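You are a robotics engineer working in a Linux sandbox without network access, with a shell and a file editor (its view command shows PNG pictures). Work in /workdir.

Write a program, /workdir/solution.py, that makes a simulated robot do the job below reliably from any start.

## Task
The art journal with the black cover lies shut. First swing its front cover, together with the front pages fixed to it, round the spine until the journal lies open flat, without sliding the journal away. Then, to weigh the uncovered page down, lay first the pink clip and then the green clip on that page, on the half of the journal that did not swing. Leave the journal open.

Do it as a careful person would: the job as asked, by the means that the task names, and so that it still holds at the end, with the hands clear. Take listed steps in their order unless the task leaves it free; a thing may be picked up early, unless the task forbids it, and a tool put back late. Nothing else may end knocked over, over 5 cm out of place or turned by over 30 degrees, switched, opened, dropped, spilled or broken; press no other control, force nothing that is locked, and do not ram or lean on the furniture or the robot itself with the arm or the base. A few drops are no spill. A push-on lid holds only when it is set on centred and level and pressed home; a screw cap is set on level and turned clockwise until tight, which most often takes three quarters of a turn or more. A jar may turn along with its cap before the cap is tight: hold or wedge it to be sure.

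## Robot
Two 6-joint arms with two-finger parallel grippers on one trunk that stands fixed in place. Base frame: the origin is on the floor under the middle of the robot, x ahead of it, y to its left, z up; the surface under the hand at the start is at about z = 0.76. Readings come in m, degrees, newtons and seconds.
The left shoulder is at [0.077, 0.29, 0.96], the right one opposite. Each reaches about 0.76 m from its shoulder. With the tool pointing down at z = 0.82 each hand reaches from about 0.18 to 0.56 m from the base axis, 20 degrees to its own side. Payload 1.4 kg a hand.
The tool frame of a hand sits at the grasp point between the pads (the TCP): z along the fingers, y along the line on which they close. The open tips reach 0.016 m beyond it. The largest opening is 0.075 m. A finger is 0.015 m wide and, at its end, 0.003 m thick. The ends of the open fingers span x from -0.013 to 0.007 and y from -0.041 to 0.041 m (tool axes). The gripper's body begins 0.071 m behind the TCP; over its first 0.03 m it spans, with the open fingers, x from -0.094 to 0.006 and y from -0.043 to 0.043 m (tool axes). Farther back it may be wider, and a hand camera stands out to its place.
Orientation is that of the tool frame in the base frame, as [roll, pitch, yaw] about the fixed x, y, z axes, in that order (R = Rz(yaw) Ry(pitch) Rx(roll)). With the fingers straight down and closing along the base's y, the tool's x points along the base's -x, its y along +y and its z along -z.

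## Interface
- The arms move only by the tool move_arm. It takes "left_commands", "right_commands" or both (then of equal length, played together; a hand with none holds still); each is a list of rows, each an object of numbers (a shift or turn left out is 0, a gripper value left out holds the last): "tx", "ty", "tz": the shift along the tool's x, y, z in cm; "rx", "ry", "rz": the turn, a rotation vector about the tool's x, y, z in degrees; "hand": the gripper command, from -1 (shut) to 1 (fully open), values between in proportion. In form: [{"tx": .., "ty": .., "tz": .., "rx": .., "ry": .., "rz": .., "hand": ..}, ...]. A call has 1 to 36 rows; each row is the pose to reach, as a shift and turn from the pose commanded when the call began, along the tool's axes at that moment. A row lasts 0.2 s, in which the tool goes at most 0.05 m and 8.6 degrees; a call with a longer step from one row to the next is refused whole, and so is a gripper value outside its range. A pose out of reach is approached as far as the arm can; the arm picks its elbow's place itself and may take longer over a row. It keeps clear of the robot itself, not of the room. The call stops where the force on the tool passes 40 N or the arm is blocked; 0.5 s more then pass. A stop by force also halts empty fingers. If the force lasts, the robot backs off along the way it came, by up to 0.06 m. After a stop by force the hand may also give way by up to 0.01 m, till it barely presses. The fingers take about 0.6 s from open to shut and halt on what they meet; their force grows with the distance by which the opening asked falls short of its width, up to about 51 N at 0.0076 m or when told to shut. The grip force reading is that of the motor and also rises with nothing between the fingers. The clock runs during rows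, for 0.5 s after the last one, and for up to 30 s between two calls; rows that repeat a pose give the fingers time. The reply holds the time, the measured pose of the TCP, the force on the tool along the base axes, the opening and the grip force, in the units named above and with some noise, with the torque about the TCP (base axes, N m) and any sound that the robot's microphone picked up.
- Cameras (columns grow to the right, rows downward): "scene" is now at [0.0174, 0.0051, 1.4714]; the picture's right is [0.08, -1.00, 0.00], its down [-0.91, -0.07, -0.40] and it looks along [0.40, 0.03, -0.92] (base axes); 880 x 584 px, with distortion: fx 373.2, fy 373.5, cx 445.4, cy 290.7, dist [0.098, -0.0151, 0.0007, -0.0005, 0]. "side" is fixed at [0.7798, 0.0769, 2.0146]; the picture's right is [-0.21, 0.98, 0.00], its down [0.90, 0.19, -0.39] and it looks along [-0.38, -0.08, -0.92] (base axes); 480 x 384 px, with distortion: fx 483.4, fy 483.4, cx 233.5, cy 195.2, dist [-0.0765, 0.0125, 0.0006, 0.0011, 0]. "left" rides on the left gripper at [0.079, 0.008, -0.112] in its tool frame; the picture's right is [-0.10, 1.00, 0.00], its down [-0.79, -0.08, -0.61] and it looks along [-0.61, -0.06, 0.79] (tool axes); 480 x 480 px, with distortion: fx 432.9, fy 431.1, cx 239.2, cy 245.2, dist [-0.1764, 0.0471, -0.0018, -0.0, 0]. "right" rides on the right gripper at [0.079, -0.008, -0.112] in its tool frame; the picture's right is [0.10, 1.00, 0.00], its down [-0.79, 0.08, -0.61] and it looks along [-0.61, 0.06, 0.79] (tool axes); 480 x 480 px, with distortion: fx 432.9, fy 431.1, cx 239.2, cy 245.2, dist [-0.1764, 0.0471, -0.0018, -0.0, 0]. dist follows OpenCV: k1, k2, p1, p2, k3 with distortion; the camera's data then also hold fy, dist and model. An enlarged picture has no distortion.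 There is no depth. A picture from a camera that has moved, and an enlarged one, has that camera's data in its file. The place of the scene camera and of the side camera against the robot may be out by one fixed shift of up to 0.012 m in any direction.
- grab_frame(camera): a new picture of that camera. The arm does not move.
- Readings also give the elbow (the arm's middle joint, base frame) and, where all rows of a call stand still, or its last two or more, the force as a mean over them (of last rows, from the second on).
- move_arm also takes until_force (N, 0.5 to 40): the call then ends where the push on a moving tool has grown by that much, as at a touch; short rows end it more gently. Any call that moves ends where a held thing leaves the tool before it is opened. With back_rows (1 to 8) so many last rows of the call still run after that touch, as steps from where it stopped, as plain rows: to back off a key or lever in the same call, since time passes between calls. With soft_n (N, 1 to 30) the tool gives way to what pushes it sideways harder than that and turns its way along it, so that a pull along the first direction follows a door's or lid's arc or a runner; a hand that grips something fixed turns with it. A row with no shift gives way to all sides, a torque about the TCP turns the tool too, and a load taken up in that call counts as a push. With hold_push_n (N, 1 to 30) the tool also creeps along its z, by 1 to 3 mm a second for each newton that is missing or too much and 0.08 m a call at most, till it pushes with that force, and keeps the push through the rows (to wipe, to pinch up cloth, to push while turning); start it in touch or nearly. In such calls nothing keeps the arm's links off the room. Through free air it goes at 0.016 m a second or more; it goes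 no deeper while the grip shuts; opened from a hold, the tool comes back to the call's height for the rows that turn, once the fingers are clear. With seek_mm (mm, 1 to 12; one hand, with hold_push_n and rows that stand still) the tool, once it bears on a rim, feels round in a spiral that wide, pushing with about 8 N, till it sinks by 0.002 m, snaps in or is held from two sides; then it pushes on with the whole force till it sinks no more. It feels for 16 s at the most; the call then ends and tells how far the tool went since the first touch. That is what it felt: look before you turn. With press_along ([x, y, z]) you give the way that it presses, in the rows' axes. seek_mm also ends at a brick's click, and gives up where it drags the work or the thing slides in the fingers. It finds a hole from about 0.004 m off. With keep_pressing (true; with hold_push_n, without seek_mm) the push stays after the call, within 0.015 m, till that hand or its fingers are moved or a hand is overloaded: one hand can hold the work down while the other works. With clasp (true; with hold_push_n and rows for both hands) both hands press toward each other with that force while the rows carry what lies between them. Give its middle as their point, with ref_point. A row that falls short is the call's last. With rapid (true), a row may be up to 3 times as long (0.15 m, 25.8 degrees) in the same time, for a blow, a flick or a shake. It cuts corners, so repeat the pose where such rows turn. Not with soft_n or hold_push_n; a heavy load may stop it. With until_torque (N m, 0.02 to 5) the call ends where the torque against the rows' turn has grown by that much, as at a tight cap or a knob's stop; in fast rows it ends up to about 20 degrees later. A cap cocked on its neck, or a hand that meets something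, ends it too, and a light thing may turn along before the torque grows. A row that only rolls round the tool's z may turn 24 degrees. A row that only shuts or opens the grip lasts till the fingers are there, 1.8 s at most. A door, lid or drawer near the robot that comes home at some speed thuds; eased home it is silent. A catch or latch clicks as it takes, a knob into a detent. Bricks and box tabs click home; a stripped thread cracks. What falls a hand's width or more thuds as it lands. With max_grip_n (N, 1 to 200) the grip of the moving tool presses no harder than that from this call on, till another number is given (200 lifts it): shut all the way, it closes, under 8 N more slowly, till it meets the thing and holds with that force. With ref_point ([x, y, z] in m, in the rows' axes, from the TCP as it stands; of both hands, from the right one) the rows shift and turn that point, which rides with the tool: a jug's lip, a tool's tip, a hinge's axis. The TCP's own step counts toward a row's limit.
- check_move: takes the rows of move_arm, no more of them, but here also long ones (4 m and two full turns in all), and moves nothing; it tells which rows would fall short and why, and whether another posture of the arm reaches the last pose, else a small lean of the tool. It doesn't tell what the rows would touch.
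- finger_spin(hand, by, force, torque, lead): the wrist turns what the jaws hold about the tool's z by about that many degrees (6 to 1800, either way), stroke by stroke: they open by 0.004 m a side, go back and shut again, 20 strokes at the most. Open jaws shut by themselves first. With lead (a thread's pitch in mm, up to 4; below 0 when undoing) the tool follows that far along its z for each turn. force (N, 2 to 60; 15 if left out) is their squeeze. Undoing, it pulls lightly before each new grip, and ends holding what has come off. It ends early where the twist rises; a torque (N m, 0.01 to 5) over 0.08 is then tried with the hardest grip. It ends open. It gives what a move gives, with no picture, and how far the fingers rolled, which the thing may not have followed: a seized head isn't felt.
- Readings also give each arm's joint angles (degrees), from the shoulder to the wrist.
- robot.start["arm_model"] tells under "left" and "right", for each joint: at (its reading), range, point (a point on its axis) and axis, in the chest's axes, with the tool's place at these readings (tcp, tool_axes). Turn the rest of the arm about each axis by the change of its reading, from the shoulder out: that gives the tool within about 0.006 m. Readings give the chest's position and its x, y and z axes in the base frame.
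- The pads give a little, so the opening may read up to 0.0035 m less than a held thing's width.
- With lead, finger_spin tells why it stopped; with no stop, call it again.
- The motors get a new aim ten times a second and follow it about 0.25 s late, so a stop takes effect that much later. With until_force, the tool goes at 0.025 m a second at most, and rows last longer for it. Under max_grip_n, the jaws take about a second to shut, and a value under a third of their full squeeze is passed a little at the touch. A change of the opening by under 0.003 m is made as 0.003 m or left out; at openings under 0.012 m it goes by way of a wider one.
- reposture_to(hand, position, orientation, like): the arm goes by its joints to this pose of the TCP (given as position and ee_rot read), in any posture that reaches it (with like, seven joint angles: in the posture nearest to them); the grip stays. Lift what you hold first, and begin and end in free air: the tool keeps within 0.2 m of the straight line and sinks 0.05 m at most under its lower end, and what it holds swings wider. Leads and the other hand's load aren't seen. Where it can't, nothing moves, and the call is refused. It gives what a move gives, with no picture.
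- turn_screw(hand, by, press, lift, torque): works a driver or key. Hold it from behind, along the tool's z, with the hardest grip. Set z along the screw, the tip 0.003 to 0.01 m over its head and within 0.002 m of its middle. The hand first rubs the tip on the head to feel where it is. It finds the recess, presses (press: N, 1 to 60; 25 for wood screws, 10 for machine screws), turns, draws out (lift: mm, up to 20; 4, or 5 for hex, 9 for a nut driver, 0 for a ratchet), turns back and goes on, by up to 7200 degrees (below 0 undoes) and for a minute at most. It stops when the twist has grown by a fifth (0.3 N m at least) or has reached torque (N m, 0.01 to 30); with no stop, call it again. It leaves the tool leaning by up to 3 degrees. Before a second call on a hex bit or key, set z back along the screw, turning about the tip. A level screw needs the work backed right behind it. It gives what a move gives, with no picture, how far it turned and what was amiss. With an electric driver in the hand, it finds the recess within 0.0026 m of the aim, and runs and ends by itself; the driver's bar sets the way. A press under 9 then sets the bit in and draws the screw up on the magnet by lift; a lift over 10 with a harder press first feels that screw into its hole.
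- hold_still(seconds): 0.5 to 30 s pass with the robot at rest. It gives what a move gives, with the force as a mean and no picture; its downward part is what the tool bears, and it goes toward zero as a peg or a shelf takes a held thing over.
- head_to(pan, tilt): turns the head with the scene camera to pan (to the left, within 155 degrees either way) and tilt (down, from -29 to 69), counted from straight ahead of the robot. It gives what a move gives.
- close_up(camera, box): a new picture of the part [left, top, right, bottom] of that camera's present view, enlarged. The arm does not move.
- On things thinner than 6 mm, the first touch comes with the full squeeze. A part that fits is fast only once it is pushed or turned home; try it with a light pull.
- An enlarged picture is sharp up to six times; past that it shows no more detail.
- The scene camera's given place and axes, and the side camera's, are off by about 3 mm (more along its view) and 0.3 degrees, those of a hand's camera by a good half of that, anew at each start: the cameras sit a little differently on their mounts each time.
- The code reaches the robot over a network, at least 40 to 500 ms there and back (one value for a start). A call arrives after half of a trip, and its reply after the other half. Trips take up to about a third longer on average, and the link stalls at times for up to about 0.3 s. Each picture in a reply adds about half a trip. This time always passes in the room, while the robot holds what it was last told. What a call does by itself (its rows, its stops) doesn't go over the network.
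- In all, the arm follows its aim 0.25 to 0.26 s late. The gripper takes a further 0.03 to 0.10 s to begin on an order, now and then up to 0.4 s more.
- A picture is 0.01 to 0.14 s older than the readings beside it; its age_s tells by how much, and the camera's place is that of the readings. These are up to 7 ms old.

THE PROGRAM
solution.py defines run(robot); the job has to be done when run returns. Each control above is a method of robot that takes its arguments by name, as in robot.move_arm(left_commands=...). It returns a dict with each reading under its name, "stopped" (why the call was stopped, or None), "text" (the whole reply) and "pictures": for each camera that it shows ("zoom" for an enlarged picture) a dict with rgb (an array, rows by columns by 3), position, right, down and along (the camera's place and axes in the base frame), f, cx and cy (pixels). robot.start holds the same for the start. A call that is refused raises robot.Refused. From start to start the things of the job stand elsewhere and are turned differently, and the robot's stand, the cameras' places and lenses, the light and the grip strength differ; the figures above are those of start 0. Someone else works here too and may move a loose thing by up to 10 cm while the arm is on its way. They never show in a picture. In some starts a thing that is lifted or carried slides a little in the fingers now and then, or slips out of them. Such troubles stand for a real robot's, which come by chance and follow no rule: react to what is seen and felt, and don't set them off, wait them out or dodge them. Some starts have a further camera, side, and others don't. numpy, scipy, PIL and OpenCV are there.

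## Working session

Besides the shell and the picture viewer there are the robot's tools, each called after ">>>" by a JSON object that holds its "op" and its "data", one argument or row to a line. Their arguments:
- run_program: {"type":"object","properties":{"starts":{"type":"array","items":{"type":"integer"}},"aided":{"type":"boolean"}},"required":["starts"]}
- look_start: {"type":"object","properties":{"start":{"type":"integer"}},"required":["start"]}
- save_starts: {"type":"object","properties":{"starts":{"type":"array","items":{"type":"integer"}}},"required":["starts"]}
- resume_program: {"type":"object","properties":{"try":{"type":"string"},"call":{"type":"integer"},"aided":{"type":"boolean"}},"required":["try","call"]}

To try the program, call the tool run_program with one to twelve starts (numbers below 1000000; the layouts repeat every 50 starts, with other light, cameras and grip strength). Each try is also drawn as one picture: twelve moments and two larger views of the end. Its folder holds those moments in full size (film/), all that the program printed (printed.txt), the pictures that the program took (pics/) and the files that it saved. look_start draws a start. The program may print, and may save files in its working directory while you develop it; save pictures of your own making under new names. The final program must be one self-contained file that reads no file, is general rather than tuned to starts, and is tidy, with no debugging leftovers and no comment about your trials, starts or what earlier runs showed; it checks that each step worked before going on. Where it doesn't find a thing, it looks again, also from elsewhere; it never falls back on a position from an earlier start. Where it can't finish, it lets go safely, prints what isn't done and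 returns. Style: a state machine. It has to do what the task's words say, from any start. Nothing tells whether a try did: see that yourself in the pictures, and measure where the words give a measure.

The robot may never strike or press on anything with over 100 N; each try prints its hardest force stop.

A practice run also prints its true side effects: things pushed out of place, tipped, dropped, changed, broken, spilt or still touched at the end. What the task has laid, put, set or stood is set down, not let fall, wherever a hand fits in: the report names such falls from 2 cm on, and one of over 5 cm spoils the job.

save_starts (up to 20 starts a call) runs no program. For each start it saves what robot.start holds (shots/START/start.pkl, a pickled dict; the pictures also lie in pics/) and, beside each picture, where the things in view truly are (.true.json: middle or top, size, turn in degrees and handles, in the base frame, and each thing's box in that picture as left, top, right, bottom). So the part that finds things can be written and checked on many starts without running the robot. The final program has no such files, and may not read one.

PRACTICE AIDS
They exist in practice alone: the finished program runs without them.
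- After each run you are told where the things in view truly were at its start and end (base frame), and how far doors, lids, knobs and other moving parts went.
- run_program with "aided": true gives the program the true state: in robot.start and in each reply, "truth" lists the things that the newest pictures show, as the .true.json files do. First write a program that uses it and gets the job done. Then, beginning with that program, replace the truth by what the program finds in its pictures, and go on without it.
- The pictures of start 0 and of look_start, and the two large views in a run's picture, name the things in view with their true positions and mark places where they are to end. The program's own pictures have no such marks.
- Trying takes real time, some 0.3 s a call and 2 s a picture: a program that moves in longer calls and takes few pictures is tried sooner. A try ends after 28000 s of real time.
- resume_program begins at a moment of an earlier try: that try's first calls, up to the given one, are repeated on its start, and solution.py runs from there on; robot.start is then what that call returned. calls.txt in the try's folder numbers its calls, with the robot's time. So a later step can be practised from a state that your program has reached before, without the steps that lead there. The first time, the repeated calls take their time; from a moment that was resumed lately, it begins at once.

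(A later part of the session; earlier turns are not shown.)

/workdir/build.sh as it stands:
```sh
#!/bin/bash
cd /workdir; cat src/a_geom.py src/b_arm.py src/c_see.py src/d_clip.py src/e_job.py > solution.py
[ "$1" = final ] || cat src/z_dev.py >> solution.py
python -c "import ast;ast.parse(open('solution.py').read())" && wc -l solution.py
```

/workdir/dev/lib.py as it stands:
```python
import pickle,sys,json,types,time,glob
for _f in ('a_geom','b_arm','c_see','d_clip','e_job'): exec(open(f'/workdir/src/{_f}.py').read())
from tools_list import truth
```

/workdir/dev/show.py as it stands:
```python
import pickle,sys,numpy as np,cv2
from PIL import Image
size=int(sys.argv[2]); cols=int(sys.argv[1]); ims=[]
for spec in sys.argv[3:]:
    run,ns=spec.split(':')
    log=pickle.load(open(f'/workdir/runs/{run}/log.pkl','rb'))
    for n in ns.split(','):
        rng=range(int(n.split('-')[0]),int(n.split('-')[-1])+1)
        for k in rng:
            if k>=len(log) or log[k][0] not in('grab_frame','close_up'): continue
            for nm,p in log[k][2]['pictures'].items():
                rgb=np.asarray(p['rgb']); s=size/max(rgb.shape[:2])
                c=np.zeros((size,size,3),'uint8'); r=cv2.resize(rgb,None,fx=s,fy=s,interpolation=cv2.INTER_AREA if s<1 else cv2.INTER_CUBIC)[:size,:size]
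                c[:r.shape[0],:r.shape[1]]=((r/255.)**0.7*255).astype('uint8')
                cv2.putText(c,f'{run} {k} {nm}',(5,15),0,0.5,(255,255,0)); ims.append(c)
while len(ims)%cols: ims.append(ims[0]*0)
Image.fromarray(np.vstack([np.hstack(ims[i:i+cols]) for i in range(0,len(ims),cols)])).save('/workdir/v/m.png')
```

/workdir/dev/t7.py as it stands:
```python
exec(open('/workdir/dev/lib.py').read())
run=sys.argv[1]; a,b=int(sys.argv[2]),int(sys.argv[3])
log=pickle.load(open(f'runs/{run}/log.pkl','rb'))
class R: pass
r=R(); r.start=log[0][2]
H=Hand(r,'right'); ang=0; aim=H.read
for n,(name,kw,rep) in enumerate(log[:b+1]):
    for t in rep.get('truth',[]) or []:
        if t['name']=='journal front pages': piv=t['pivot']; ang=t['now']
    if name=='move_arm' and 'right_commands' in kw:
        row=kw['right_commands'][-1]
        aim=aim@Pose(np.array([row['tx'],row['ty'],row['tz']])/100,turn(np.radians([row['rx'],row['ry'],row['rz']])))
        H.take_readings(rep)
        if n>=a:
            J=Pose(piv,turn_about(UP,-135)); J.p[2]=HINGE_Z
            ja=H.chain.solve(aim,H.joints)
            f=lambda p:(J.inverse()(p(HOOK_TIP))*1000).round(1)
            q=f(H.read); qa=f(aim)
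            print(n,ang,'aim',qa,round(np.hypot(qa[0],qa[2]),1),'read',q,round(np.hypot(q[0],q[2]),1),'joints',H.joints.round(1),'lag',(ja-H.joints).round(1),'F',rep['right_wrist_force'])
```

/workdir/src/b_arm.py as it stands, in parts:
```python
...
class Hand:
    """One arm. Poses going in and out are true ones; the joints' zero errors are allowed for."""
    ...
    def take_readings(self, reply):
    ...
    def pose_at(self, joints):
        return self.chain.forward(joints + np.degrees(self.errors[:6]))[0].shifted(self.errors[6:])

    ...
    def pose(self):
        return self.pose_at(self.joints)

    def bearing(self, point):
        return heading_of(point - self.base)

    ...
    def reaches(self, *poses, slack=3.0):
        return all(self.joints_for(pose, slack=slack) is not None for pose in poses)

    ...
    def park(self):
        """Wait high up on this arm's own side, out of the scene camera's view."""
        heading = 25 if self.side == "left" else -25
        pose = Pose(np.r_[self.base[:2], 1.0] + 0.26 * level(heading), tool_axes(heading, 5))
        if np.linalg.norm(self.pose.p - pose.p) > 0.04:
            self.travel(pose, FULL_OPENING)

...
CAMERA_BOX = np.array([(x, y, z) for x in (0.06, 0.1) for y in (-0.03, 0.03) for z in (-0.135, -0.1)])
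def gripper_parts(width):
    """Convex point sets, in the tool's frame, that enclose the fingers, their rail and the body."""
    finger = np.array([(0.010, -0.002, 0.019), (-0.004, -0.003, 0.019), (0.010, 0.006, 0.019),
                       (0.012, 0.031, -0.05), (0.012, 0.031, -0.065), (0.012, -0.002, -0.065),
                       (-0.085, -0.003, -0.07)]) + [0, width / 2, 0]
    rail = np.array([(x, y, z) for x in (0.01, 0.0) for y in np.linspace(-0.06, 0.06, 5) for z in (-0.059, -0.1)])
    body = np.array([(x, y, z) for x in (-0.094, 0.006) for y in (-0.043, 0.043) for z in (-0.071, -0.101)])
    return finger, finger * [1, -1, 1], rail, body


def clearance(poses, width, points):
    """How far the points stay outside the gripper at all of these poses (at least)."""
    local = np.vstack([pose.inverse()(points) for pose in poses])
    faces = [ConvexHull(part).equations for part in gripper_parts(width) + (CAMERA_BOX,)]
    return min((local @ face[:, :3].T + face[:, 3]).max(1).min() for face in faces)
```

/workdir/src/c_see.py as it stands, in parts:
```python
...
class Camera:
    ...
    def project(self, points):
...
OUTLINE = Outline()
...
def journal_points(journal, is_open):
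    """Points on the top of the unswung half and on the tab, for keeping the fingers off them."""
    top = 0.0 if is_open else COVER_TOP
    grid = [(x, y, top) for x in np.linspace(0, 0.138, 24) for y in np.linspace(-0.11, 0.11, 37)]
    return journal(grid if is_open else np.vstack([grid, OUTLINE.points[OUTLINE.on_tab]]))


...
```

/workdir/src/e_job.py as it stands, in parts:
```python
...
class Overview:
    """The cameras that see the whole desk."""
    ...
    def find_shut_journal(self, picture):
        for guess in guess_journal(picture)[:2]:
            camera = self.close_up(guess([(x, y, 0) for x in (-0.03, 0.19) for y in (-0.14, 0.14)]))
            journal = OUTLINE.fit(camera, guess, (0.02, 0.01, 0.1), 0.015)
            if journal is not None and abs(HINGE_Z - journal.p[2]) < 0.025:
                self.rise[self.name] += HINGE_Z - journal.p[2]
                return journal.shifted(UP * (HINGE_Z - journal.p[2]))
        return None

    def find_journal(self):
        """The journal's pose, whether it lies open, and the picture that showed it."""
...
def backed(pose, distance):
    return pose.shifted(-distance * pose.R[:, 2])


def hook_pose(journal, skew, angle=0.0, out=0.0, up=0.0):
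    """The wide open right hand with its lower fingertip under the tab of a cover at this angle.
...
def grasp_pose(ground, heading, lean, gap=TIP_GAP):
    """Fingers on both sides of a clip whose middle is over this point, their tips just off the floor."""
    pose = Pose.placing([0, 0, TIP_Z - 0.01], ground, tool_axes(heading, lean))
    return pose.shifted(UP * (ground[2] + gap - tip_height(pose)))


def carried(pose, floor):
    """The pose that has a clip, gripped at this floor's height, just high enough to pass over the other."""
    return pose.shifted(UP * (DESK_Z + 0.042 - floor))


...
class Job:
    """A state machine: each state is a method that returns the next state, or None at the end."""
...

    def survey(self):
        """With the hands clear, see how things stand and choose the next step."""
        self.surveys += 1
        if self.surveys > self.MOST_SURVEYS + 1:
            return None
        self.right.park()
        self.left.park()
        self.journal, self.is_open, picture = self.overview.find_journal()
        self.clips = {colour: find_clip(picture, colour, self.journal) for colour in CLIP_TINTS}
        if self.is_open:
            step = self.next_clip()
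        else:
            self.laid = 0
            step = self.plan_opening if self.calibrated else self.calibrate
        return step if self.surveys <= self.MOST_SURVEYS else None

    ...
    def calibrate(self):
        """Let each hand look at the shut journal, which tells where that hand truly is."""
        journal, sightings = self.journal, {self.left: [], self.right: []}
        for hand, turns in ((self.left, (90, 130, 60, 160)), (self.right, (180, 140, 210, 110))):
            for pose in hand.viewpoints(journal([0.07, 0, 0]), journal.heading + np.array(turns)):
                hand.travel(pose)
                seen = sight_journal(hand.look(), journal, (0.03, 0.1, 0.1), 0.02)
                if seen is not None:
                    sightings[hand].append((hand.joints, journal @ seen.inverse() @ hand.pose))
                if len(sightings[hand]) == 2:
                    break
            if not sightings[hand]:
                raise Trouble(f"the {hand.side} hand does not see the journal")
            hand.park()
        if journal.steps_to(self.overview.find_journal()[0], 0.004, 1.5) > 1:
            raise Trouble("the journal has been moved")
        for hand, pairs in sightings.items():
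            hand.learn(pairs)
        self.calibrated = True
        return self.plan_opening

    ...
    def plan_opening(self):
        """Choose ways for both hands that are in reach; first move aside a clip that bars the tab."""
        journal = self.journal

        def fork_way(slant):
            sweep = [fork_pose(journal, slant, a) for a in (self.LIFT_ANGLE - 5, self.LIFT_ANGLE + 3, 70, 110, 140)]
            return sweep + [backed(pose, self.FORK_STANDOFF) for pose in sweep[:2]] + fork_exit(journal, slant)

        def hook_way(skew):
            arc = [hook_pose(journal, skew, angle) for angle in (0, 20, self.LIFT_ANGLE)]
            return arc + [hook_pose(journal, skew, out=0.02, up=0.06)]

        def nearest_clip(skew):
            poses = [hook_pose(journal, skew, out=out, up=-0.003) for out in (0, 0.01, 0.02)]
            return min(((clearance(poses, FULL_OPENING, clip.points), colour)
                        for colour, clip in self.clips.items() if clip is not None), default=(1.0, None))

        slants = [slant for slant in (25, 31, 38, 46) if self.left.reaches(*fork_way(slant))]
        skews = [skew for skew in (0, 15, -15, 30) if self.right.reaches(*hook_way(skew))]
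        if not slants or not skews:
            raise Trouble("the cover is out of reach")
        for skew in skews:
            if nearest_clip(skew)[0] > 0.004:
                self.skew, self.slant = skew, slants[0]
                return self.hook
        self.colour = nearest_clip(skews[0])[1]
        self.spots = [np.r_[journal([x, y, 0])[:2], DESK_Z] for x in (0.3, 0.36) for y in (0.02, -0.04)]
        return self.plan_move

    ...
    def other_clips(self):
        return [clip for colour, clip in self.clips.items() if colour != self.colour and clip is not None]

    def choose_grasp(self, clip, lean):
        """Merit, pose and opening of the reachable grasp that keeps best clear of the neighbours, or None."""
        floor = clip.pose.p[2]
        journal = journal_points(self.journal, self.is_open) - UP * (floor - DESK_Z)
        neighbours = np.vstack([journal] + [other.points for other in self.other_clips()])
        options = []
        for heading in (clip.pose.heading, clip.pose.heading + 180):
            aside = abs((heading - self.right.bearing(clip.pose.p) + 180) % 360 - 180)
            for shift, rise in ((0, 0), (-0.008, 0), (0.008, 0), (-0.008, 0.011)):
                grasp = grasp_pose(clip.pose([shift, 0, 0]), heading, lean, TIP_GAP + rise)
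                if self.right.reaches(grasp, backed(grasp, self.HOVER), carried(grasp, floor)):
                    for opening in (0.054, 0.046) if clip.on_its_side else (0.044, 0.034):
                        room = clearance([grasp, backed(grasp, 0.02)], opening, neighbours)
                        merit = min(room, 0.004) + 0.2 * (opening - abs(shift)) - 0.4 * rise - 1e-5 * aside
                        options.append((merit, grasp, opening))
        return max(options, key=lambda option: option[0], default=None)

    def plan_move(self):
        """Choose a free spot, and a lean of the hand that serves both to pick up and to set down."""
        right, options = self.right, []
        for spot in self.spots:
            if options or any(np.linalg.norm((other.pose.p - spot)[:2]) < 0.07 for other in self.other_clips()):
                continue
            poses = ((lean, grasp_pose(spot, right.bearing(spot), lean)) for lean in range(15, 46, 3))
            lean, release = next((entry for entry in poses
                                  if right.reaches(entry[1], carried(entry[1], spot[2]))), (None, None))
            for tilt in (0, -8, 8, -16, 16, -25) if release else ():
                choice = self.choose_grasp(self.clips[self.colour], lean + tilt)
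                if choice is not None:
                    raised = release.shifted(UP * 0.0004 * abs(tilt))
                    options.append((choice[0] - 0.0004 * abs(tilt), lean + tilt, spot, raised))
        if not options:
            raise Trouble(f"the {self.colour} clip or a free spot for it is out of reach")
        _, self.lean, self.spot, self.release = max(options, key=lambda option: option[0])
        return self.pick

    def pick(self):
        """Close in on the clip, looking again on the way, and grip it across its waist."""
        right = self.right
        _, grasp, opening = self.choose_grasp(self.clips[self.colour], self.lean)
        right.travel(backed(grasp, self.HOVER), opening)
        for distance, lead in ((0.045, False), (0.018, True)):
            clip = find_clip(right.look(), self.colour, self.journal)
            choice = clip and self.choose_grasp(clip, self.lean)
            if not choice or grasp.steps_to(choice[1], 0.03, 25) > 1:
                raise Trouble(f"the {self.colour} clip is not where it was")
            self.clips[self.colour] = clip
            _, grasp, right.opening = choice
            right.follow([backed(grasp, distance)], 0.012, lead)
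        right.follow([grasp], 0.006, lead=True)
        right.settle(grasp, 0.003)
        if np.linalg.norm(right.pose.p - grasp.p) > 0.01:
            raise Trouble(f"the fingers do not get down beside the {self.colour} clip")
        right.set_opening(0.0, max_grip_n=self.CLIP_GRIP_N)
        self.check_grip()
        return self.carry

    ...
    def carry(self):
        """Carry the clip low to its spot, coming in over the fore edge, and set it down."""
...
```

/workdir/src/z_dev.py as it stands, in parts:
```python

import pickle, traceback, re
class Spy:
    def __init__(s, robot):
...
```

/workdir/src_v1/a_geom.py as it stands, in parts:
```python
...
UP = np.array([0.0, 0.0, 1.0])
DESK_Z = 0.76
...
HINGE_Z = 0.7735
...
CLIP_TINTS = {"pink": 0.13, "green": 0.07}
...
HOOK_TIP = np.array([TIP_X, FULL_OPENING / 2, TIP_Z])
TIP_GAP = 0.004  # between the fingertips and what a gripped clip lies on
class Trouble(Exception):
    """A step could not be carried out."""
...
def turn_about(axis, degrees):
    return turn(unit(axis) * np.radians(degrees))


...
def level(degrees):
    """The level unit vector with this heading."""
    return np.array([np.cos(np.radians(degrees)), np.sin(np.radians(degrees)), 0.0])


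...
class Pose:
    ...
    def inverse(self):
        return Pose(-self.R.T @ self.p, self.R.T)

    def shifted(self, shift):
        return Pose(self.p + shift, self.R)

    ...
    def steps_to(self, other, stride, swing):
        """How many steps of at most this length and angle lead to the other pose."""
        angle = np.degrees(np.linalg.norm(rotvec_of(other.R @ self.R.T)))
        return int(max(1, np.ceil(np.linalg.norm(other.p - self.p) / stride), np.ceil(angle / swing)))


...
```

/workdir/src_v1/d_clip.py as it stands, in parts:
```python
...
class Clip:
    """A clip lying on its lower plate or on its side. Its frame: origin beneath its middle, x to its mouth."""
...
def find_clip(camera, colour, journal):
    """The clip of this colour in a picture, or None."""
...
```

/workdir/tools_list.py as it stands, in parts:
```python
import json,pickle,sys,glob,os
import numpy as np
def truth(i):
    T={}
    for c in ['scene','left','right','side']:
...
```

View /workdir/v/m.png

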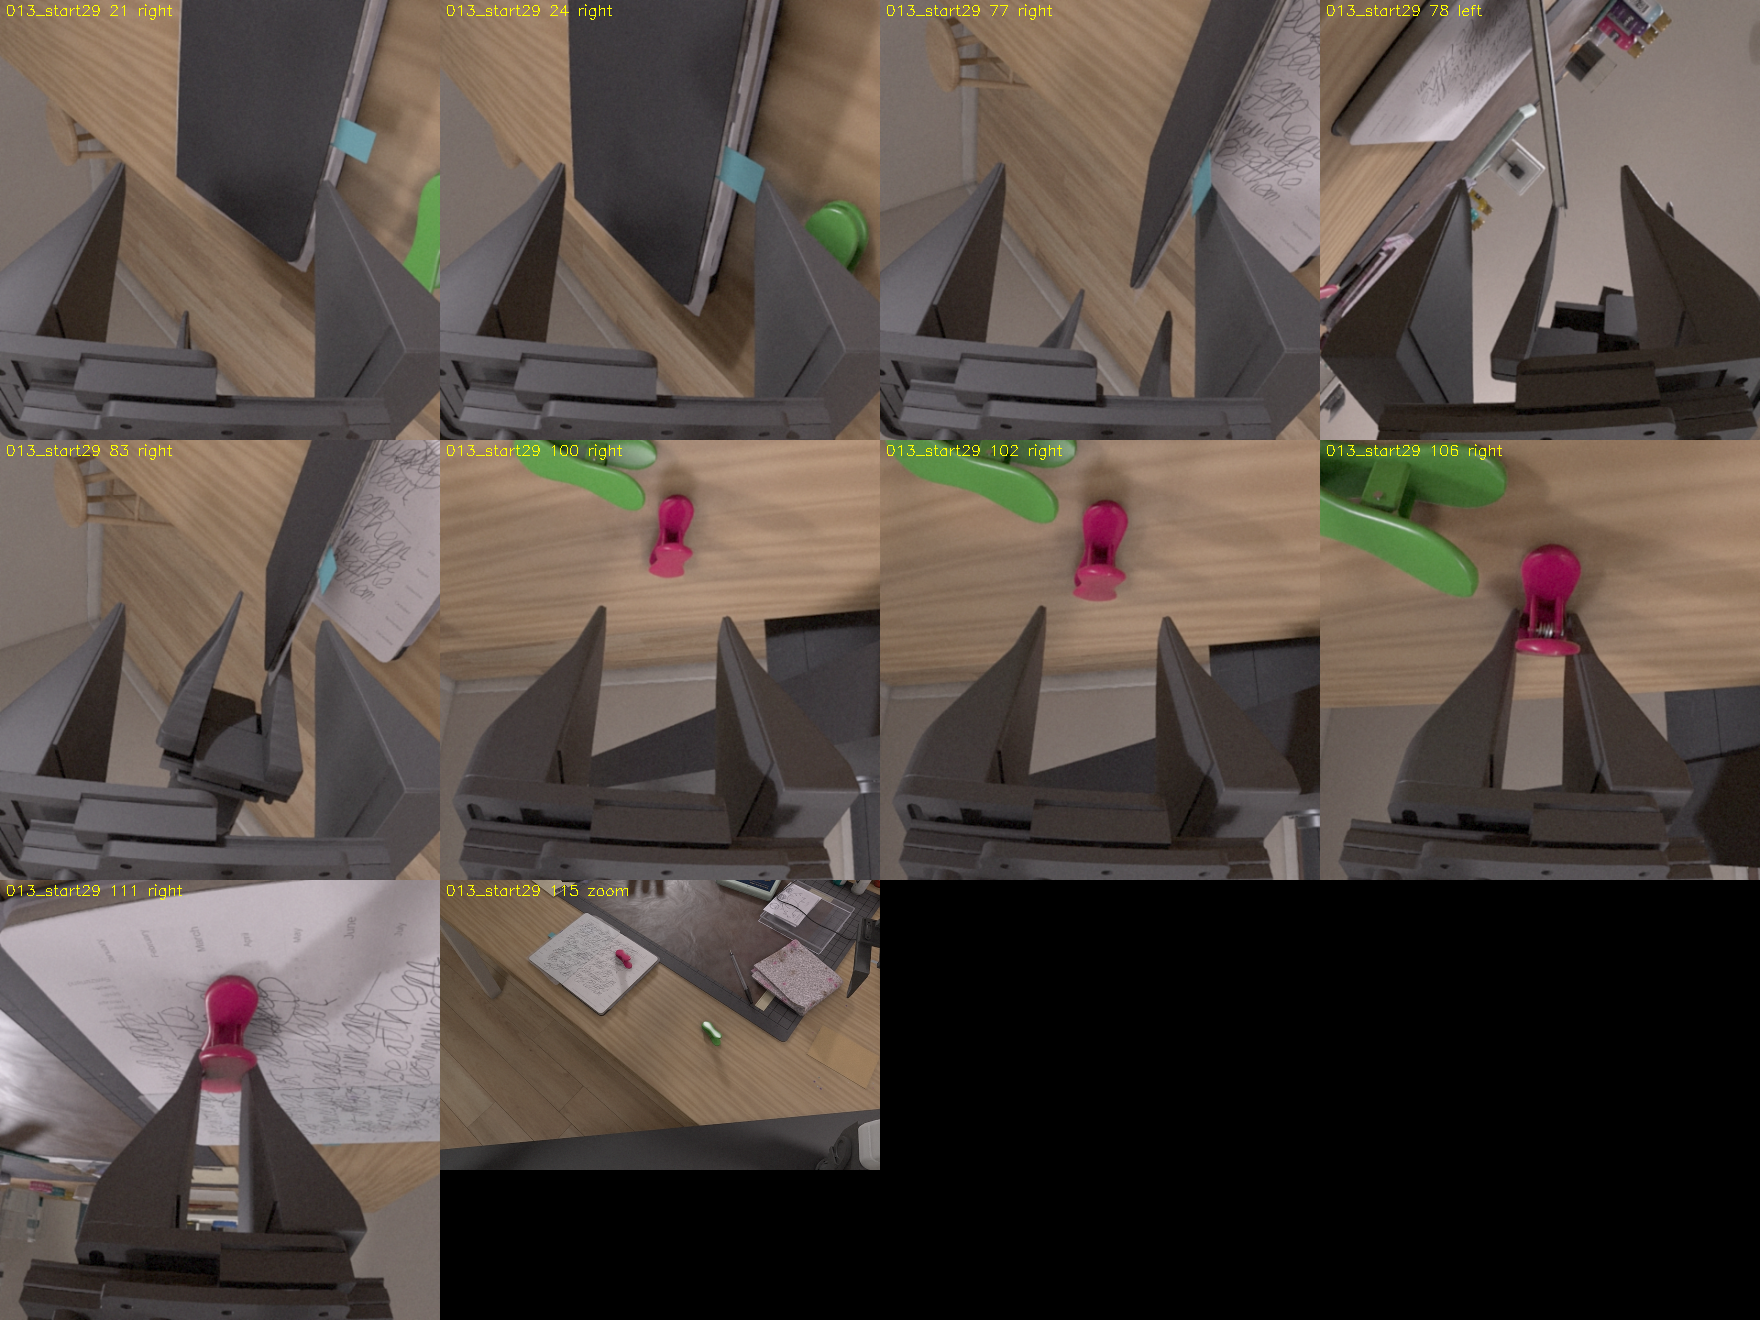

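```bash
cd /workdir; cat > dev/t9.py <<'EOF'
exec(open('/workdir/dev/lib.py').read())
run='013_start29'
log=pickle.load(open(f'runs/{run}/log.pkl','rb'))
T=truth(29); J=Pose(T['journal front pages']['pivot'],turn_about(UP,-135))
c=Clip(Pose(np.r_[T['green clip']['centre'][:2],DESK_Z],turn_about(UP,T['green clip']['yaw'])))
print('true clip in J',J.inverse()(c.pose.p), c.pose.heading-J.heading)
for skew in (0,15,-15,30): print(skew,[round(1000*clearance([hook_pose(J,skew,out=o,up=-0.003)],0.075,c.points),1) for o in (0,0.01,0.02,0.025)])
class Rb:
    start=log[0][2]; i=0
    def head_to(s,**k): pass
    def grab_frame(s,**k): return log[4][2]
    def close_up(s,**k): s.i+=1; return log[4+s.i][2]
o=Overview(Rb()); Js,_,pic=o.find_journal(); cs=find_clip(pic,'green',Js)
print('seen clip in J',Js.inverse()(cs.pose.p), cs.pose.heading-Js.heading, cs.on_its_side)
for skew in (0,15,-15,30): print(skew,[round(1000*clearance([hook_pose(Js,skew,out=o,up=-0.003)],0.075,cs.points),1) for o in (0,0.01,0.02,0.025)])
EOF
python dev/t9.py; python dev/t7.py 013_start29 20 25; python dev/t4.py 013_start29 2>&1 | head -5
```

```text
true clip in J [ 0.19869701 -0.04030509 -0.014     ] 104.0
0 [np.float64(9.0), np.float64(5.7), np.float64(2.5), np.float64(0.8)]
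15 [np.float64(10.5), np.float64(6.3), np.float64(2.2), np.float64(0.4)]
-15 [np.float64(6.4), np.float64(4.2), np.float64(2.0), np.float64(0.9)]
30 [np.float64(10.6), np.float64(5.9), np.float64(1.9), np.float64(-0.2)]
seen clip in J [ 0.20523314 -0.04584057 -0.01320822] 105.20069102866452 False
0 [np.float64(12.7), np.float64(9.4), np.float64(6.1), np.float64(4.5)]
15 [np.float64(14.1), np.float64(10.0), np.float64(5.8), np.float64(4.0)]
-15 [np.float64(9.8), np.float64(7.6), np.float64(5.3), np.float64(4.2)]
30 [np.float64(13.9), np.float64(9.4), np.float64(5.4), np.float64(3.6)]
20 -0.0 aim [159.5 -30.1  59.4] 170.2 read [157.7 -26.6  67.3] 171.5 joints [ 38.2  27.8 118.5 -20.4  83.6 -91.7] lag [ 0.3  0.8  0.4 -0.5 -0.3 -0.2] F [-1.4, -1.5, 0.7]
22 -0.0 aim [160.9 -28.9  14.1] 161.5 read [158.5 -26.4  22.2] 160.0 joints [ 38.2  35.1 120.2 -29.1  83.6 -91.6] lag [ 0.4  1.   0.3 -0.8  0.4  0.3] F [0.8, 0.8, 1.7]
23 -0.0 aim [159.7 -30.4  -2.5] 159.7 read [150.8 -26.9  16.4] 151.7 joints [ 38.4  37.6 120.3 -34.2  83.8 -91.5] lag [0.4 1.7 0.1 0.9 0.3 0.3] F [-1.1, -1.3, 7.4]
25 -0.0 aim [190.5 -27.4  49.4] 196.8 read [188.4 -28.7  46.6] 194.1 joints [ 38.   26.7 129.7 -32.6  83.4 -91.9] lag [-0.3 -0.8  0.6  0.  -0.3 -0.2] F [2.4, 2.5, -3.5]
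21 -0.0 read [156.3 -28.1  67.8] seen [163.3 -10.6  56.4] diff(J) [  6.9  17.5 -11.4] rot [ 1.3 -4.6  0.7] F [-1.4, -1.5, 0.7]
24 -0.0 none [149.  -28.1  17.6]
48 -0.0 none [149.2 -73.7  42.5]
52 -0.0 none [147.5 -57.8  -4.4]
65 -0.0 read [156.8 -28.9  67.1] seen [163.9 -12.   55.7] diff(J) [  7.1  16.9 -11.4] rot [ 1.3 -4.6  0.8] F [1.7, 1.5, 1.0]
```

```bash
cd /workdir; cat >> dev/t9.py <<'EOF'
class R: pass
r=R(); r.start=log[0][2]; H=Hand(r,'right')
H.errors=np.r_[np.radians([-0.9,0.1,0.2,3.9,0.6,-3.3]),0.0083,-0.0048,0.001]
H.take_readings(log[23][2])
cam=Camera(log[24][2]['pictures']['right']); cam.pose=H.pose@H.mount
for part in gripper_parts(0.075): cv2.fillConvexPoly(cam.hidden, cv2.convexHull(cam.project(H.pose(part)).astype(np.int32)),1)
print('tip in Js',Js.inverse()(H.pose(HOOK_TIP)))
off=Js.p-J.p
c2=Clip(Pose(np.r_[0.453,-0.016,DESK_Z]+off,turn_about(UP,-31)))
loc=H.pose.inverse()(c2.points)*1000
d=[clearance([H.pose],0.075,p[None]) for p in c2.points]
for i in np.argsort(d)[:5]: print(i,loc[i].round(1),round(d[i]*1000,1))
im=((np.asarray(log[24][2]['pictures']['right']['rgb'])/255.)**0.7*255).astype('uint8').copy()
im=cv2.resize(im,None,fx=2,fy=2)
for p in cam.project(c2.points): cv2.circle(im,tuple((p*2).astype(int)),2,(255,0,0),-1)
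for p in cam.project(Js(OUTLINE.points)): cv2.circle(im,tuple((p*2).astype(int)),2,(255,255,0),-1)
for part in gripper_parts(0.075)[:2]: cv2.polylines(im,[cv2.convexHull((cam.project(H.pose(part))*2).astype(np.int32))],True,(0,0,255))
cv2.imwrite('v/m.png',im[...,::-1])
EOF
python dev/t9.py | tail -6
```

```text
tip in Js [ 0.1580643  -0.01091932  0.00478201]
27 [-1.7 57.3  8.6] 13.2
26 [-7.8 55.6  6.7] 13.4
28 [ 2.6 59.7  7.9] 13.6
29 [ 5.5 62.7  5.3] 14.3
30 [ 6.2 64.5  3. ] 14.9
```

View /workdir/v/m.png

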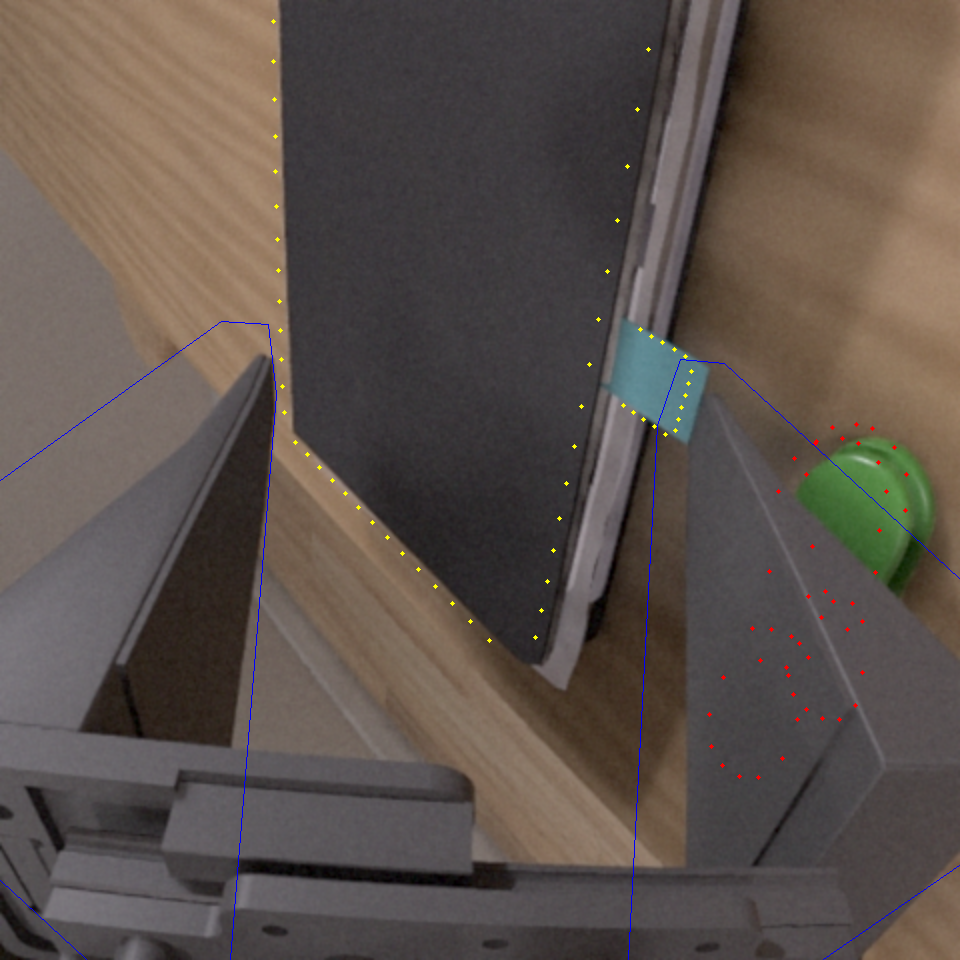

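```bash
cd /workdir; cat >> dev/t9.py <<'EOF'
print(loc[[20,21,22,23,24,25,34,35,36,37,38,39]].round(1))
EOF
python dev/t9.py | tail -12; python dev/show.py 2 900 013_start29:78,83
```

```text
[[-52.   52.  -20.6]
 [-51.1  50.3 -17.1]
 [-46.8  49.5 -12.7]
 [-39.6  50.8  -9.5]
 [-29.2  53.9  -6.7]
 [-19.5  55.3  -1.6]
 [-16.3  63.3 -11.9]
 [-26.3  61.1 -15.9]
 [-35.6  60.6 -22.1]
 [-42.8  59.3 -25.4]
 [-48.4  56.8 -25.6]
 [-51.   54.4 -23.7]]
```

View /workdir/v/m.png

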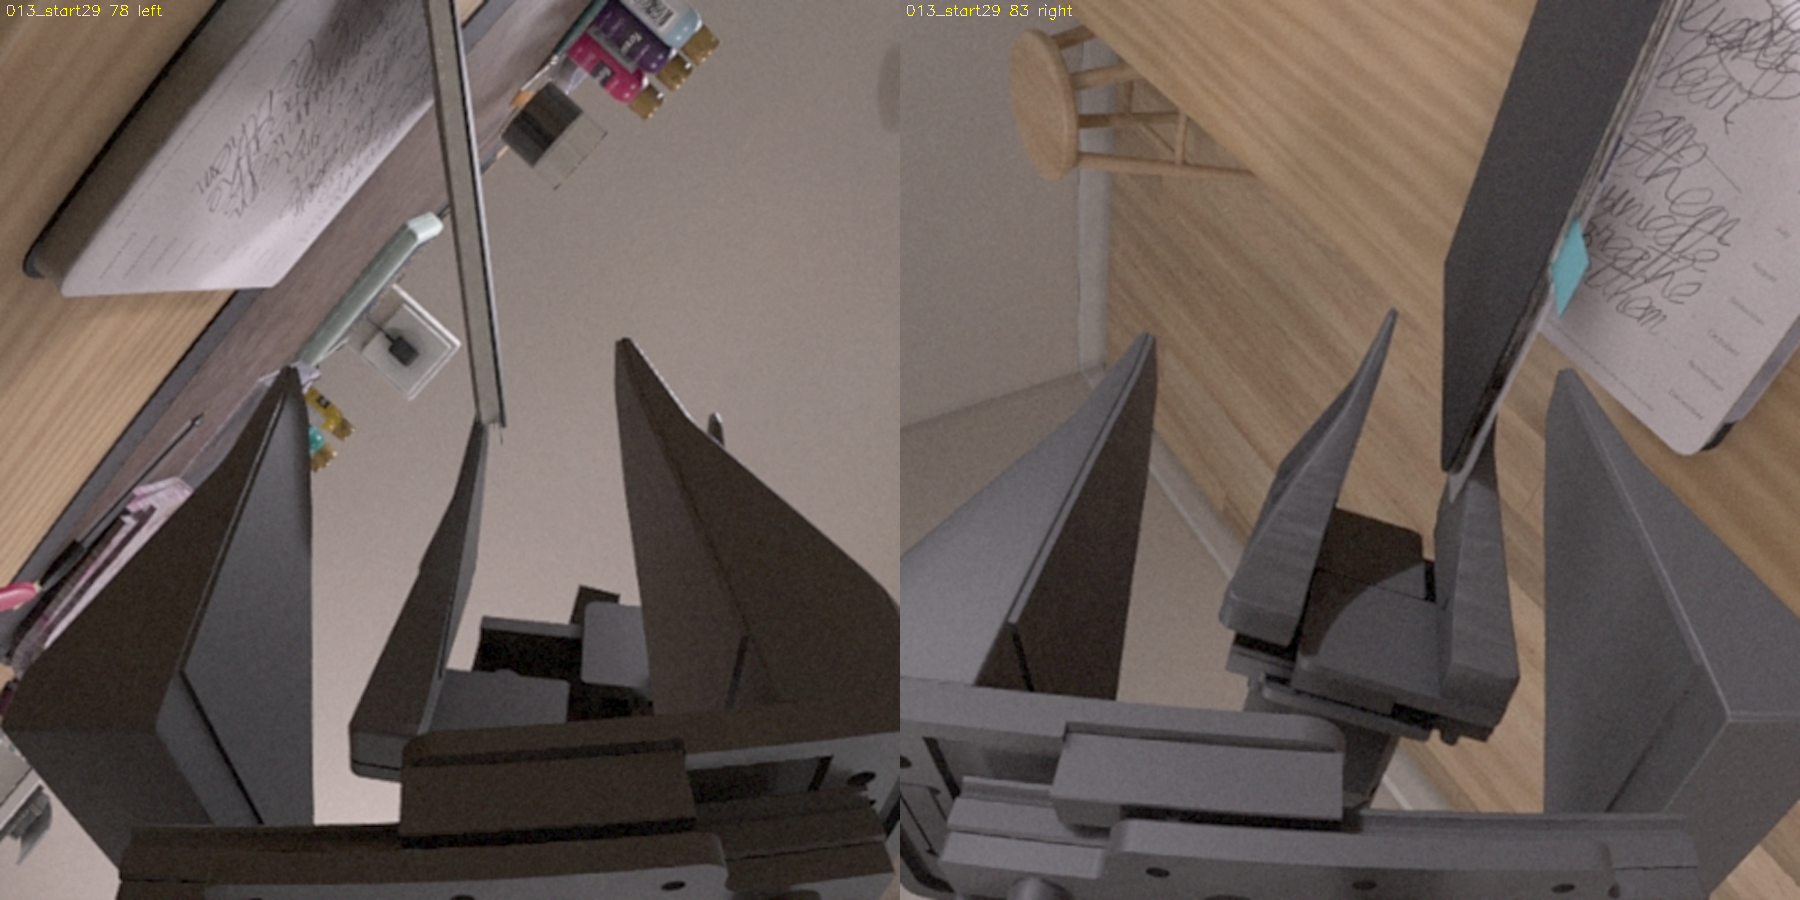

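```bash
cd /workdir; python - <<'EOF'
p='src/b_arm.py'; s=open(p).read()
s=s.replace('''                       (-0.085, -0.003, -0.07)]) + [0, width / 2, 0]''','''                       (-0.004, 0.005, 0.019), (-0.09, -0.002, -0.05), (-0.09, 0.018, -0.05),
                       (-0.09, -0.002, -0.07)]) + [0, width / 2, 0]''')
open(p,'w').write(s)
p='src/e_job.py'; s=open(p).read()
s=s.replace('''                self.rise[self.name] += HINGE_Z - journal.p[2]
                return journal.shifted(UP * (HINGE_Z - journal.p[2]))''','''                rise = HINGE_Z - journal.p[2]
                self.rise[self.name] += rise
                picture.pose = picture.pose.shifted(UP * rise)
                return journal.shifted(UP * rise)''')
s=s.replace('''        self.right.park()
        self.left.park()
        self.journal, self.is_open, picture = self.overview.find_journal()
        self.clips = {colour: find_clip(picture, colour, self.journal) for colour in CLIP_TINTS}
        if self.is_open:''','''        self.look_over_desk()
        if self.is_open:''')
s=s.replace('''    def survey(self):
        """With the hands clear, see how things stand and choose the next step."""''','''    def look_over_desk(self):
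        self.right.park()
        self.left.park()
        self.journal, self.is_open, picture = self.overview.find_journal()
        self.clips = {colour: find_clip(picture, colour, self.journal) for colour in CLIP_TINTS}

    def survey(self):
        """With the hands clear, see how things stand and choose the next step."""''')
s=s.replace('''        if journal.steps_to(self.overview.find_journal()[0], 0.004, 1.5) > 1:''','''        self.look_over_desk()
        if journal.steps_to(self.journal, 0.004, 1.5) > 1:''')
open(p,'w').write(s)
p='src/z_dev.py'; s=open(p).read()
s=s.replace("import pickle, traceback, re\n","""import pickle, traceback, re, builtins
def print(*a):
    with open('spy.txt', 'a') as f: builtins.print(*a, file=f)
    if a and isinstance(a[0], str) and a[0].startswith(('Trouble', 'Not done', 'Traceback')): builtins.print(*a)
""")
open(p,'w').write(s)
EOF
./build.sh; python dev/t9.py | head -10; python dev/t2.py
```

```text
1186 solution.py
true clip in J [ 0.19869701 -0.04030509 -0.014     ] 104.0
0 [np.float64(-2.5), np.float64(-6.0), np.float64(-7.5), np.float64(-7.9)]
15 [np.float64(-4.7), np.float64(-5.0), np.float64(-6.3), np.float64(-6.3)]
-15 [np.float64(0.3), np.float64(-2.8), np.float64(-5.9), np.float64(-7.5)]
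30 [np.float64(-1.4), np.float64(-3.5), np.float64(-5.3), np.float64(-5.5)]
seen clip in J [ 0.20030638 -0.04094415 -0.01324142] 104.31199587836998 False
0 [np.float64(-2.3), np.float64(-5.9), np.float64(-7.4), np.float64(-7.7)]
15 [np.float64(-4.7), np.float64(-4.9), np.float64(-6.2), np.float64(-6.2)]
-15 [np.float64(0.4), np.float64(-2.7), np.float64(-5.8), np.float64(-7.3)]
30 [np.float64(-1.4), np.float64(-3.6), np.float64(-5.3), np.float64(-5.5)]
0 hook 0 25 None views 4 4 | pink lean 18 op 0.044 room 97 spot [82. 40.] | green lean 15 op 0.044 room 66 spot [ 82. -40.] 1.1
1 hook 0 25 None views 4 4 | pink lean 33 op 0.044 room 26 spot [82. 40.] | green lean 30 op 0.044 room 113 spot [ 82. -40.] 1.3
2 plan_move None None green views 3 4 | pink lean 24 op 0.044 room 48 spot [82. 40.] | green lean 18 op 0.044 room 19 spot [ 82. -40.] 0.9
3 hook 0 25 None views 3 4 | pink lean 24 op 0.044 room 36 spot [82. 40.] | green lean 18 op 0.044 room 79 spot [ 82. -40.] 1.1
4 hook 0 25 None views 4 4 | pink lean 15 op 0.044 room 76 spot [82. 40.] | green lean 15 op 0.044 room 9 spot [ 82. -40.] 0.8
5 hook 0 25 None views 4 4 | pink lean 18 op 0.044 room 6 spot [82. 40.] | green lean 15 op 0.044 room 106 spot [ 82. -40.] 0.8
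6 hook 0 25 None views 4 4 | pink lean 33 op 0.044 room 80 spot [82. 40.] | green lean 30 op 0.044 room 82 spot [ 82. -40.] 1.3
7 hook 0 25 None views 4 3 | pink lean 30 op 0.044 room 61 spot [82. 40.] | green lean 27 op 0.044 room 80 spot [ 82. -40.] 0.9
8 hook 0 25 None views 4 4 | pink lean 21 op 0.044 room 63 spot [82. 40.] | green lean 15 op 0.044 room 94 spot [ 82. -40.] 0.9
9 plan_move None None green views 4 4 | pink lean 21 op 0.044 room 48 spot [82. 40.] | green lean 15 op 0.034 room 1 spot [ 82. -40.] 0.8
10 hook -15 25 None views 4 4 | pink lean 24 op 0.044 room 72 spot [82. 40.] | green lean 21 op 0.044 room 31 spot [ 82. -40.] 0.9
11 hook 0 25 None views 4 4 | pink lean 15 op 0.044 room 33 spot [82. 40.] | green lean 15 op 0.044 room 88 spot [ 82. -40.] 1.0
12 hook 0 25 None views 4 4 | pink lean 18 op 0.044 room 14 spot [82. 40.] | green lean 15 op 0.044 room 92 spot [ 82. -40.] 0.8
13 hook -15 25 None views 4 4 | pink lean 15 op 0.044 room 46 spot [82. 40.] | green lean 15 op 0.044 room 40 spot [ 82. -40.] 1.0
14 hook 0 25 None views 4 4 | pink lean 21 op 0.044 room 40 spot [82. 40.] | green lean 15 op 0.044 room 50 spot [ 82. -40.] 0.8
15 hook 0 25 None views 3 4 | pink lean 24 op 0.044 room 53 spot [82. 40.] | green lean 18 op 0.044 room 97 spot [ 82. -40.] 1.1
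16 plan_move None None green views 4 4 | pink lean 24 op 0.044 room 92 spot [82. 40.] | green lean 21 op 0.044 room 21 spot [ 82. -40.] 0.9
17 hook 0 25 None views 3 4 | pink lean 24 op 0.044 room 32 spot [82. 40.] | green lean 18 op 0.044 room 85 spot [ 82. -40.] 1.0
18 plan_move None None pink views 4 4 | pink lean 21 op 0.044 room 39 spot [82. 40.] | green lean 15 op 0.044 room 108 spot [ 82. -40.] 1.0
19 hook -15 25 None views 3 4 | pink lean 15 op 0.044 room 44 spot [82. 40.] | green lean 15 op 0.044 room 58 spot [ 82. -40.] 1.0
20 plan_move None None green views 3 4 | pink lean 15 op 0.044 room 25 spot [82. 40.] | green lean 15 op 0.044 room 56 spot [ 82. -40.] 0.9
21 plan_move None None green views 4 4 | pink lean 15 op 0.044 room 48 spot [82. 40.] | green lean 15 op 0.044 room 7 spot [ 82. -40.] 0.9
22 plan_move None None green views 4 4 | pink lean 21 op 0.044 room 16 spot [82. 40.] | green lean 15 op 0.044 room 23 spot [ 82. -40.] 1.0
23 hook 0 25 None views 4 3 | pink lean 30 op 0.044 room 92 spot [82. 40.] | green lean 27 op 0.044 room 10 spot [ 82. -40.] 0.9
24 plan_move None None green views 4 4 | pink lean 15 op 0.044 room 66 spot [82. 40.] | green lean 15 op 0.044 room 23 spot [ 82. -40.] 0.9
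25 hook 0 25 None views 4 4 | pink lean 21 op 0.044 room 50 spot [82. 40.] | green lean 15 op 0.044 room 40 spot [ 82. -40.] 1.0
26 hook 0 25 None views 4 3 | pink lean 30 op 0.044 room 65 spot [82. 40.] | green lean 27 op 0.044 room 111 spot [ 82. -40.] 0.9
27 plan_move None None pink views 4 4 | pink lean 21 op 0.044 room 36 spot [82. 40.] | green lean 15 op 0.044 room 12 spot [ 82. -40.] 1.0
28 hook 0 25 None views 3 4 | pink lean 15 op 0.044 room 67 spot [82. 40.] | green lean 15 op 0.044 room 31 spot [ 82. -40.] 0.9
29 plan_move None None green views 4 3 | pink lean 30 op 0.044 room 41 spot [82. 40.] | green lean 27 op 0.044 room 29 spot [ 82. -40.] 0.9
```

```bash
cd /workdir; python - <<'EOF'
p='src/e_job.py'; s=open(p).read()
a=s.index('    def plan_move('); b=s.index('    def pick(')
s=s[:a]+'''    def choose_release(self):
        """A free spot that is in reach, the steepest lean there, and the pose that sets a clip down on it."""
        def room(spot):
            return min([0.07] + [np.linalg.norm((other.pose.p - spot)[:2]) for other in self.other_clips()])

        for spot in sorted(self.spots, key=room, reverse=True):
            for lean in range(15, 46, 3):
                release = grasp_pose(spot, self.right.bearing(spot), lean)
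                if self.right.reaches(release, carried(release, spot[2])):
                    return spot, lean, release
        raise Trouble(f"no spot for the {self.colour} clip is in reach")

    def plan_move(self):
        """Choose where the clip goes, and a lean of the hand that tilts it as little as may be on the way."""
        self.spot, lean, release = self.choose_release()
        merits = {}
        for tilt in (0, -8, 8, -16, 16, -25):
            choice = self.choose_grasp(self.clips[self.colour], lean + tilt)
            if choice is not None:
                merits[tilt] = choice[0] - 0.0004 * abs(tilt)
        if not merits:
            raise Trouble(f"the {self.colour} clip is out of reach")
        tilt = max(merits, key=merits.get)
        self.lean, self.release = lean + tilt, release.shifted(UP * 0.0004 * abs(tilt))
        return self.pick

'''+s[b:]
s=s.replace("for x in (0.3, 0.36) for y in (0.02, -0.04)]","for x in (0.3, 0.36, 0.42) for y in (0.02, -0.04)]")
open(p,'w').write(s)
EOF
cat > dev/fuzz.py <<'EOF'
exec(open('/workdir/dev/lib.py').read())
from multiprocessing import Pool
S={i:pickle.load(open(f'shots/{i}/start.pkl','rb')) for i in range(30)}
TT={i:truth(i) for i in range(30)}
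def one(k):
    rng=np.random.default_rng(k); i=k%30; s=S[i]; T=TT[i]
    J=Pose(T['journal front pages']['pivot'],turn_about(UP,T['art journal']['yaw']))
    j=Job(types.SimpleNamespace(start=s)); j.journal=J; rec=[]
    for h in (j.left,j.right):
        h.errors=np.r_[np.radians(rng.normal(size=6)*[.7,.5,.4,2.2,1.3,2.3]),rng.normal(size=3)*[.009,.006,.001]]
        def send(c,h=h,**o):
            h.command=c[-1]; h.joints=c[-1]; h.width=max(0.017,h.opening)
            rec.extend((h.pose_at(q),h.width) for q in c)
        h.send=send; h.look=lambda:None; h.park()
    src=TT[rng.integers(30)]; Js=Pose(src['journal front pages']['pivot'],J.R)
    P={n:J(Js.inverse()(np.r_[src[n+' clip']['centre'][:2],DESK_Z])) for n in CLIP_TINTS}
    col=list(CLIP_TINTS)[k%2]; other=list(CLIP_TINTS)[1-k%2]
    for _ in range(100):
        p=P[col]+level(rng.uniform(0,360))*rng.uniform(0.05,0.1); q=J.inverse()(p)
        if q[1]>-0.12 and (q[0]>0.165 or abs(q[1])>0.14) and np.linalg.norm(p-P[other])>0.05: break
    P[col]=p
    j.clips={n:Clip(Pose(P[n],turn_about(UP,rng.uniform(0,360)))) for n in CLIP_TINTS}
    j.is_open=True; j.colour=col; j.spots=[J([x, y, 0]) for x in (0.082, 0.07) for y in (0.04, -0.04, 0.065, -0.065)]
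    if col=='green': j.clips['pink']=Clip(Pose(j.spots[0],turn_about(UP,30)))
    globals()['find_clip']=lambda cam,c,jj: j.clips[c]
    st='plan'
    try:
        j.plan_move(); rec.clear(); st='pick'; j.pick(); n1=len(rec); st='carry'; j.carry(); n2=len(rec); j.right.park()
    except Trouble as t: return f'{k} {st} {t} clip {p.round(3)} {j.clips[col].pose.heading:.0f} J {q.round(3)} lean {j.lean}'
    pts=np.vstack([journal_points(J,True)]+[c.points for c in j.other_clips()])
    cl=[clearance([p],w,pts) for p,w in rec]
    low=min(p(np.vstack(gripper_parts(w)[2:]+(CAMERA_BOX,)))[:,2].min() for p,w in rec)-DESK_Z
    m=int(np.argmin(cl))
    if cl[m]<0.0 and not (n2-25<m<n2 and cl[m]>-0.006) or low<0.012: return f'{k} clearance {cl[m]*1000:.0f} at {m} of {n1},{n2},{len(rec)} low {low*1000:.0f} lean {j.lean} J {q.round(3)}'
if __name__=='__main__':
    with Pool(8) as pool:
        R=pool.map(one,range(int(sys.argv[1])))
    for r in R:
        if r: print(r)
EOF
nproc; time OMP_NUM_THREADS=1 python dev/fuzz.py 300
```

```text
2
127 plan the green clip is out of reach clip [ 0.575 -0.13   0.76 ] -67 J [ 0.186  0.129 -0.014] lean None
real	1m55.486s
user	3m45.375s
sys	0m1.403s
```

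```bash
cd /workdir; python - <<'EOF'
p='src/e_job.py'; s=open(p).read()
a=s.index('    def choose_grasp('); b=s.index('    def choose_release(')
s=s[:a]+'''    def grasps(self, clip, lean, askew):
        """Merit, pose and opening of the reachable grasps that close this far from square across a clip."""
        floor = clip.pose.p[2]
        journal = journal_points(self.journal, self.is_open) - UP * (floor - DESK_Z)
        neighbours = np.vstack([journal] + [other.points for other in self.other_clips()])
        openings = np.array([0.054, 0.046] if clip.on_its_side else [0.044, 0.034])
        for heading in clip.pose.heading + np.unique([askew, -askew, 180 + askew, 180 - askew]):
            aside = abs((heading - self.right.bearing(clip.pose.p) + 180) % 360 - 180)
            for shift, rise in ((0, 0), (-0.008, 0), (0.008, 0), (-0.008, 0.011)):
                grasp = grasp_pose(clip.pose([shift, 0, 0]), heading, lean, TIP_GAP + rise)
                if not self.right.reaches(grasp, backed(grasp, self.HOVER), carried(grasp, floor)):
                    continue
                for opening in openings + 0.0005 * askew:
                    room = clearance([grasp, backed(grasp, 0.02)], opening, neighbours)
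                    merit = min(room, 0.004) + 0.2 * (opening - abs(shift)) - 0.4 * rise
                    yield merit - 0.0005 * askew - 1e-5 * aside, grasp, opening

    def choose_grasp(self, clip, lean):
        """The squarest grasp in reach that keeps best clear of the neighbours, or None."""
        for askew in (0, 20, 40):
            options = list(self.grasps(clip, lean, askew))
            if options:
                return max(options, key=lambda option: option[0])
        return None

'''+s[b:]
open(p,'w').write(s)
s=open('dev/fuzz.py').read()
s=s.replace("R=pool.map(one,range(int(sys.argv[1])))","R=pool.map(one,eval(sys.argv[1]))").replace("Pool(8)","Pool(2)")
open('dev/fuzz.py','w').write(s)
EOF
./build.sh; time OMP_NUM_THREADS=1 python dev/fuzz.py "[127]+[k for k in range(300,2300) if k%30 in (1,6,7,23,26,29)][:300]"
```

```text
1201 solution.py
real	2m9.395s
user	4m9.578s
sys	0m1.236s
```

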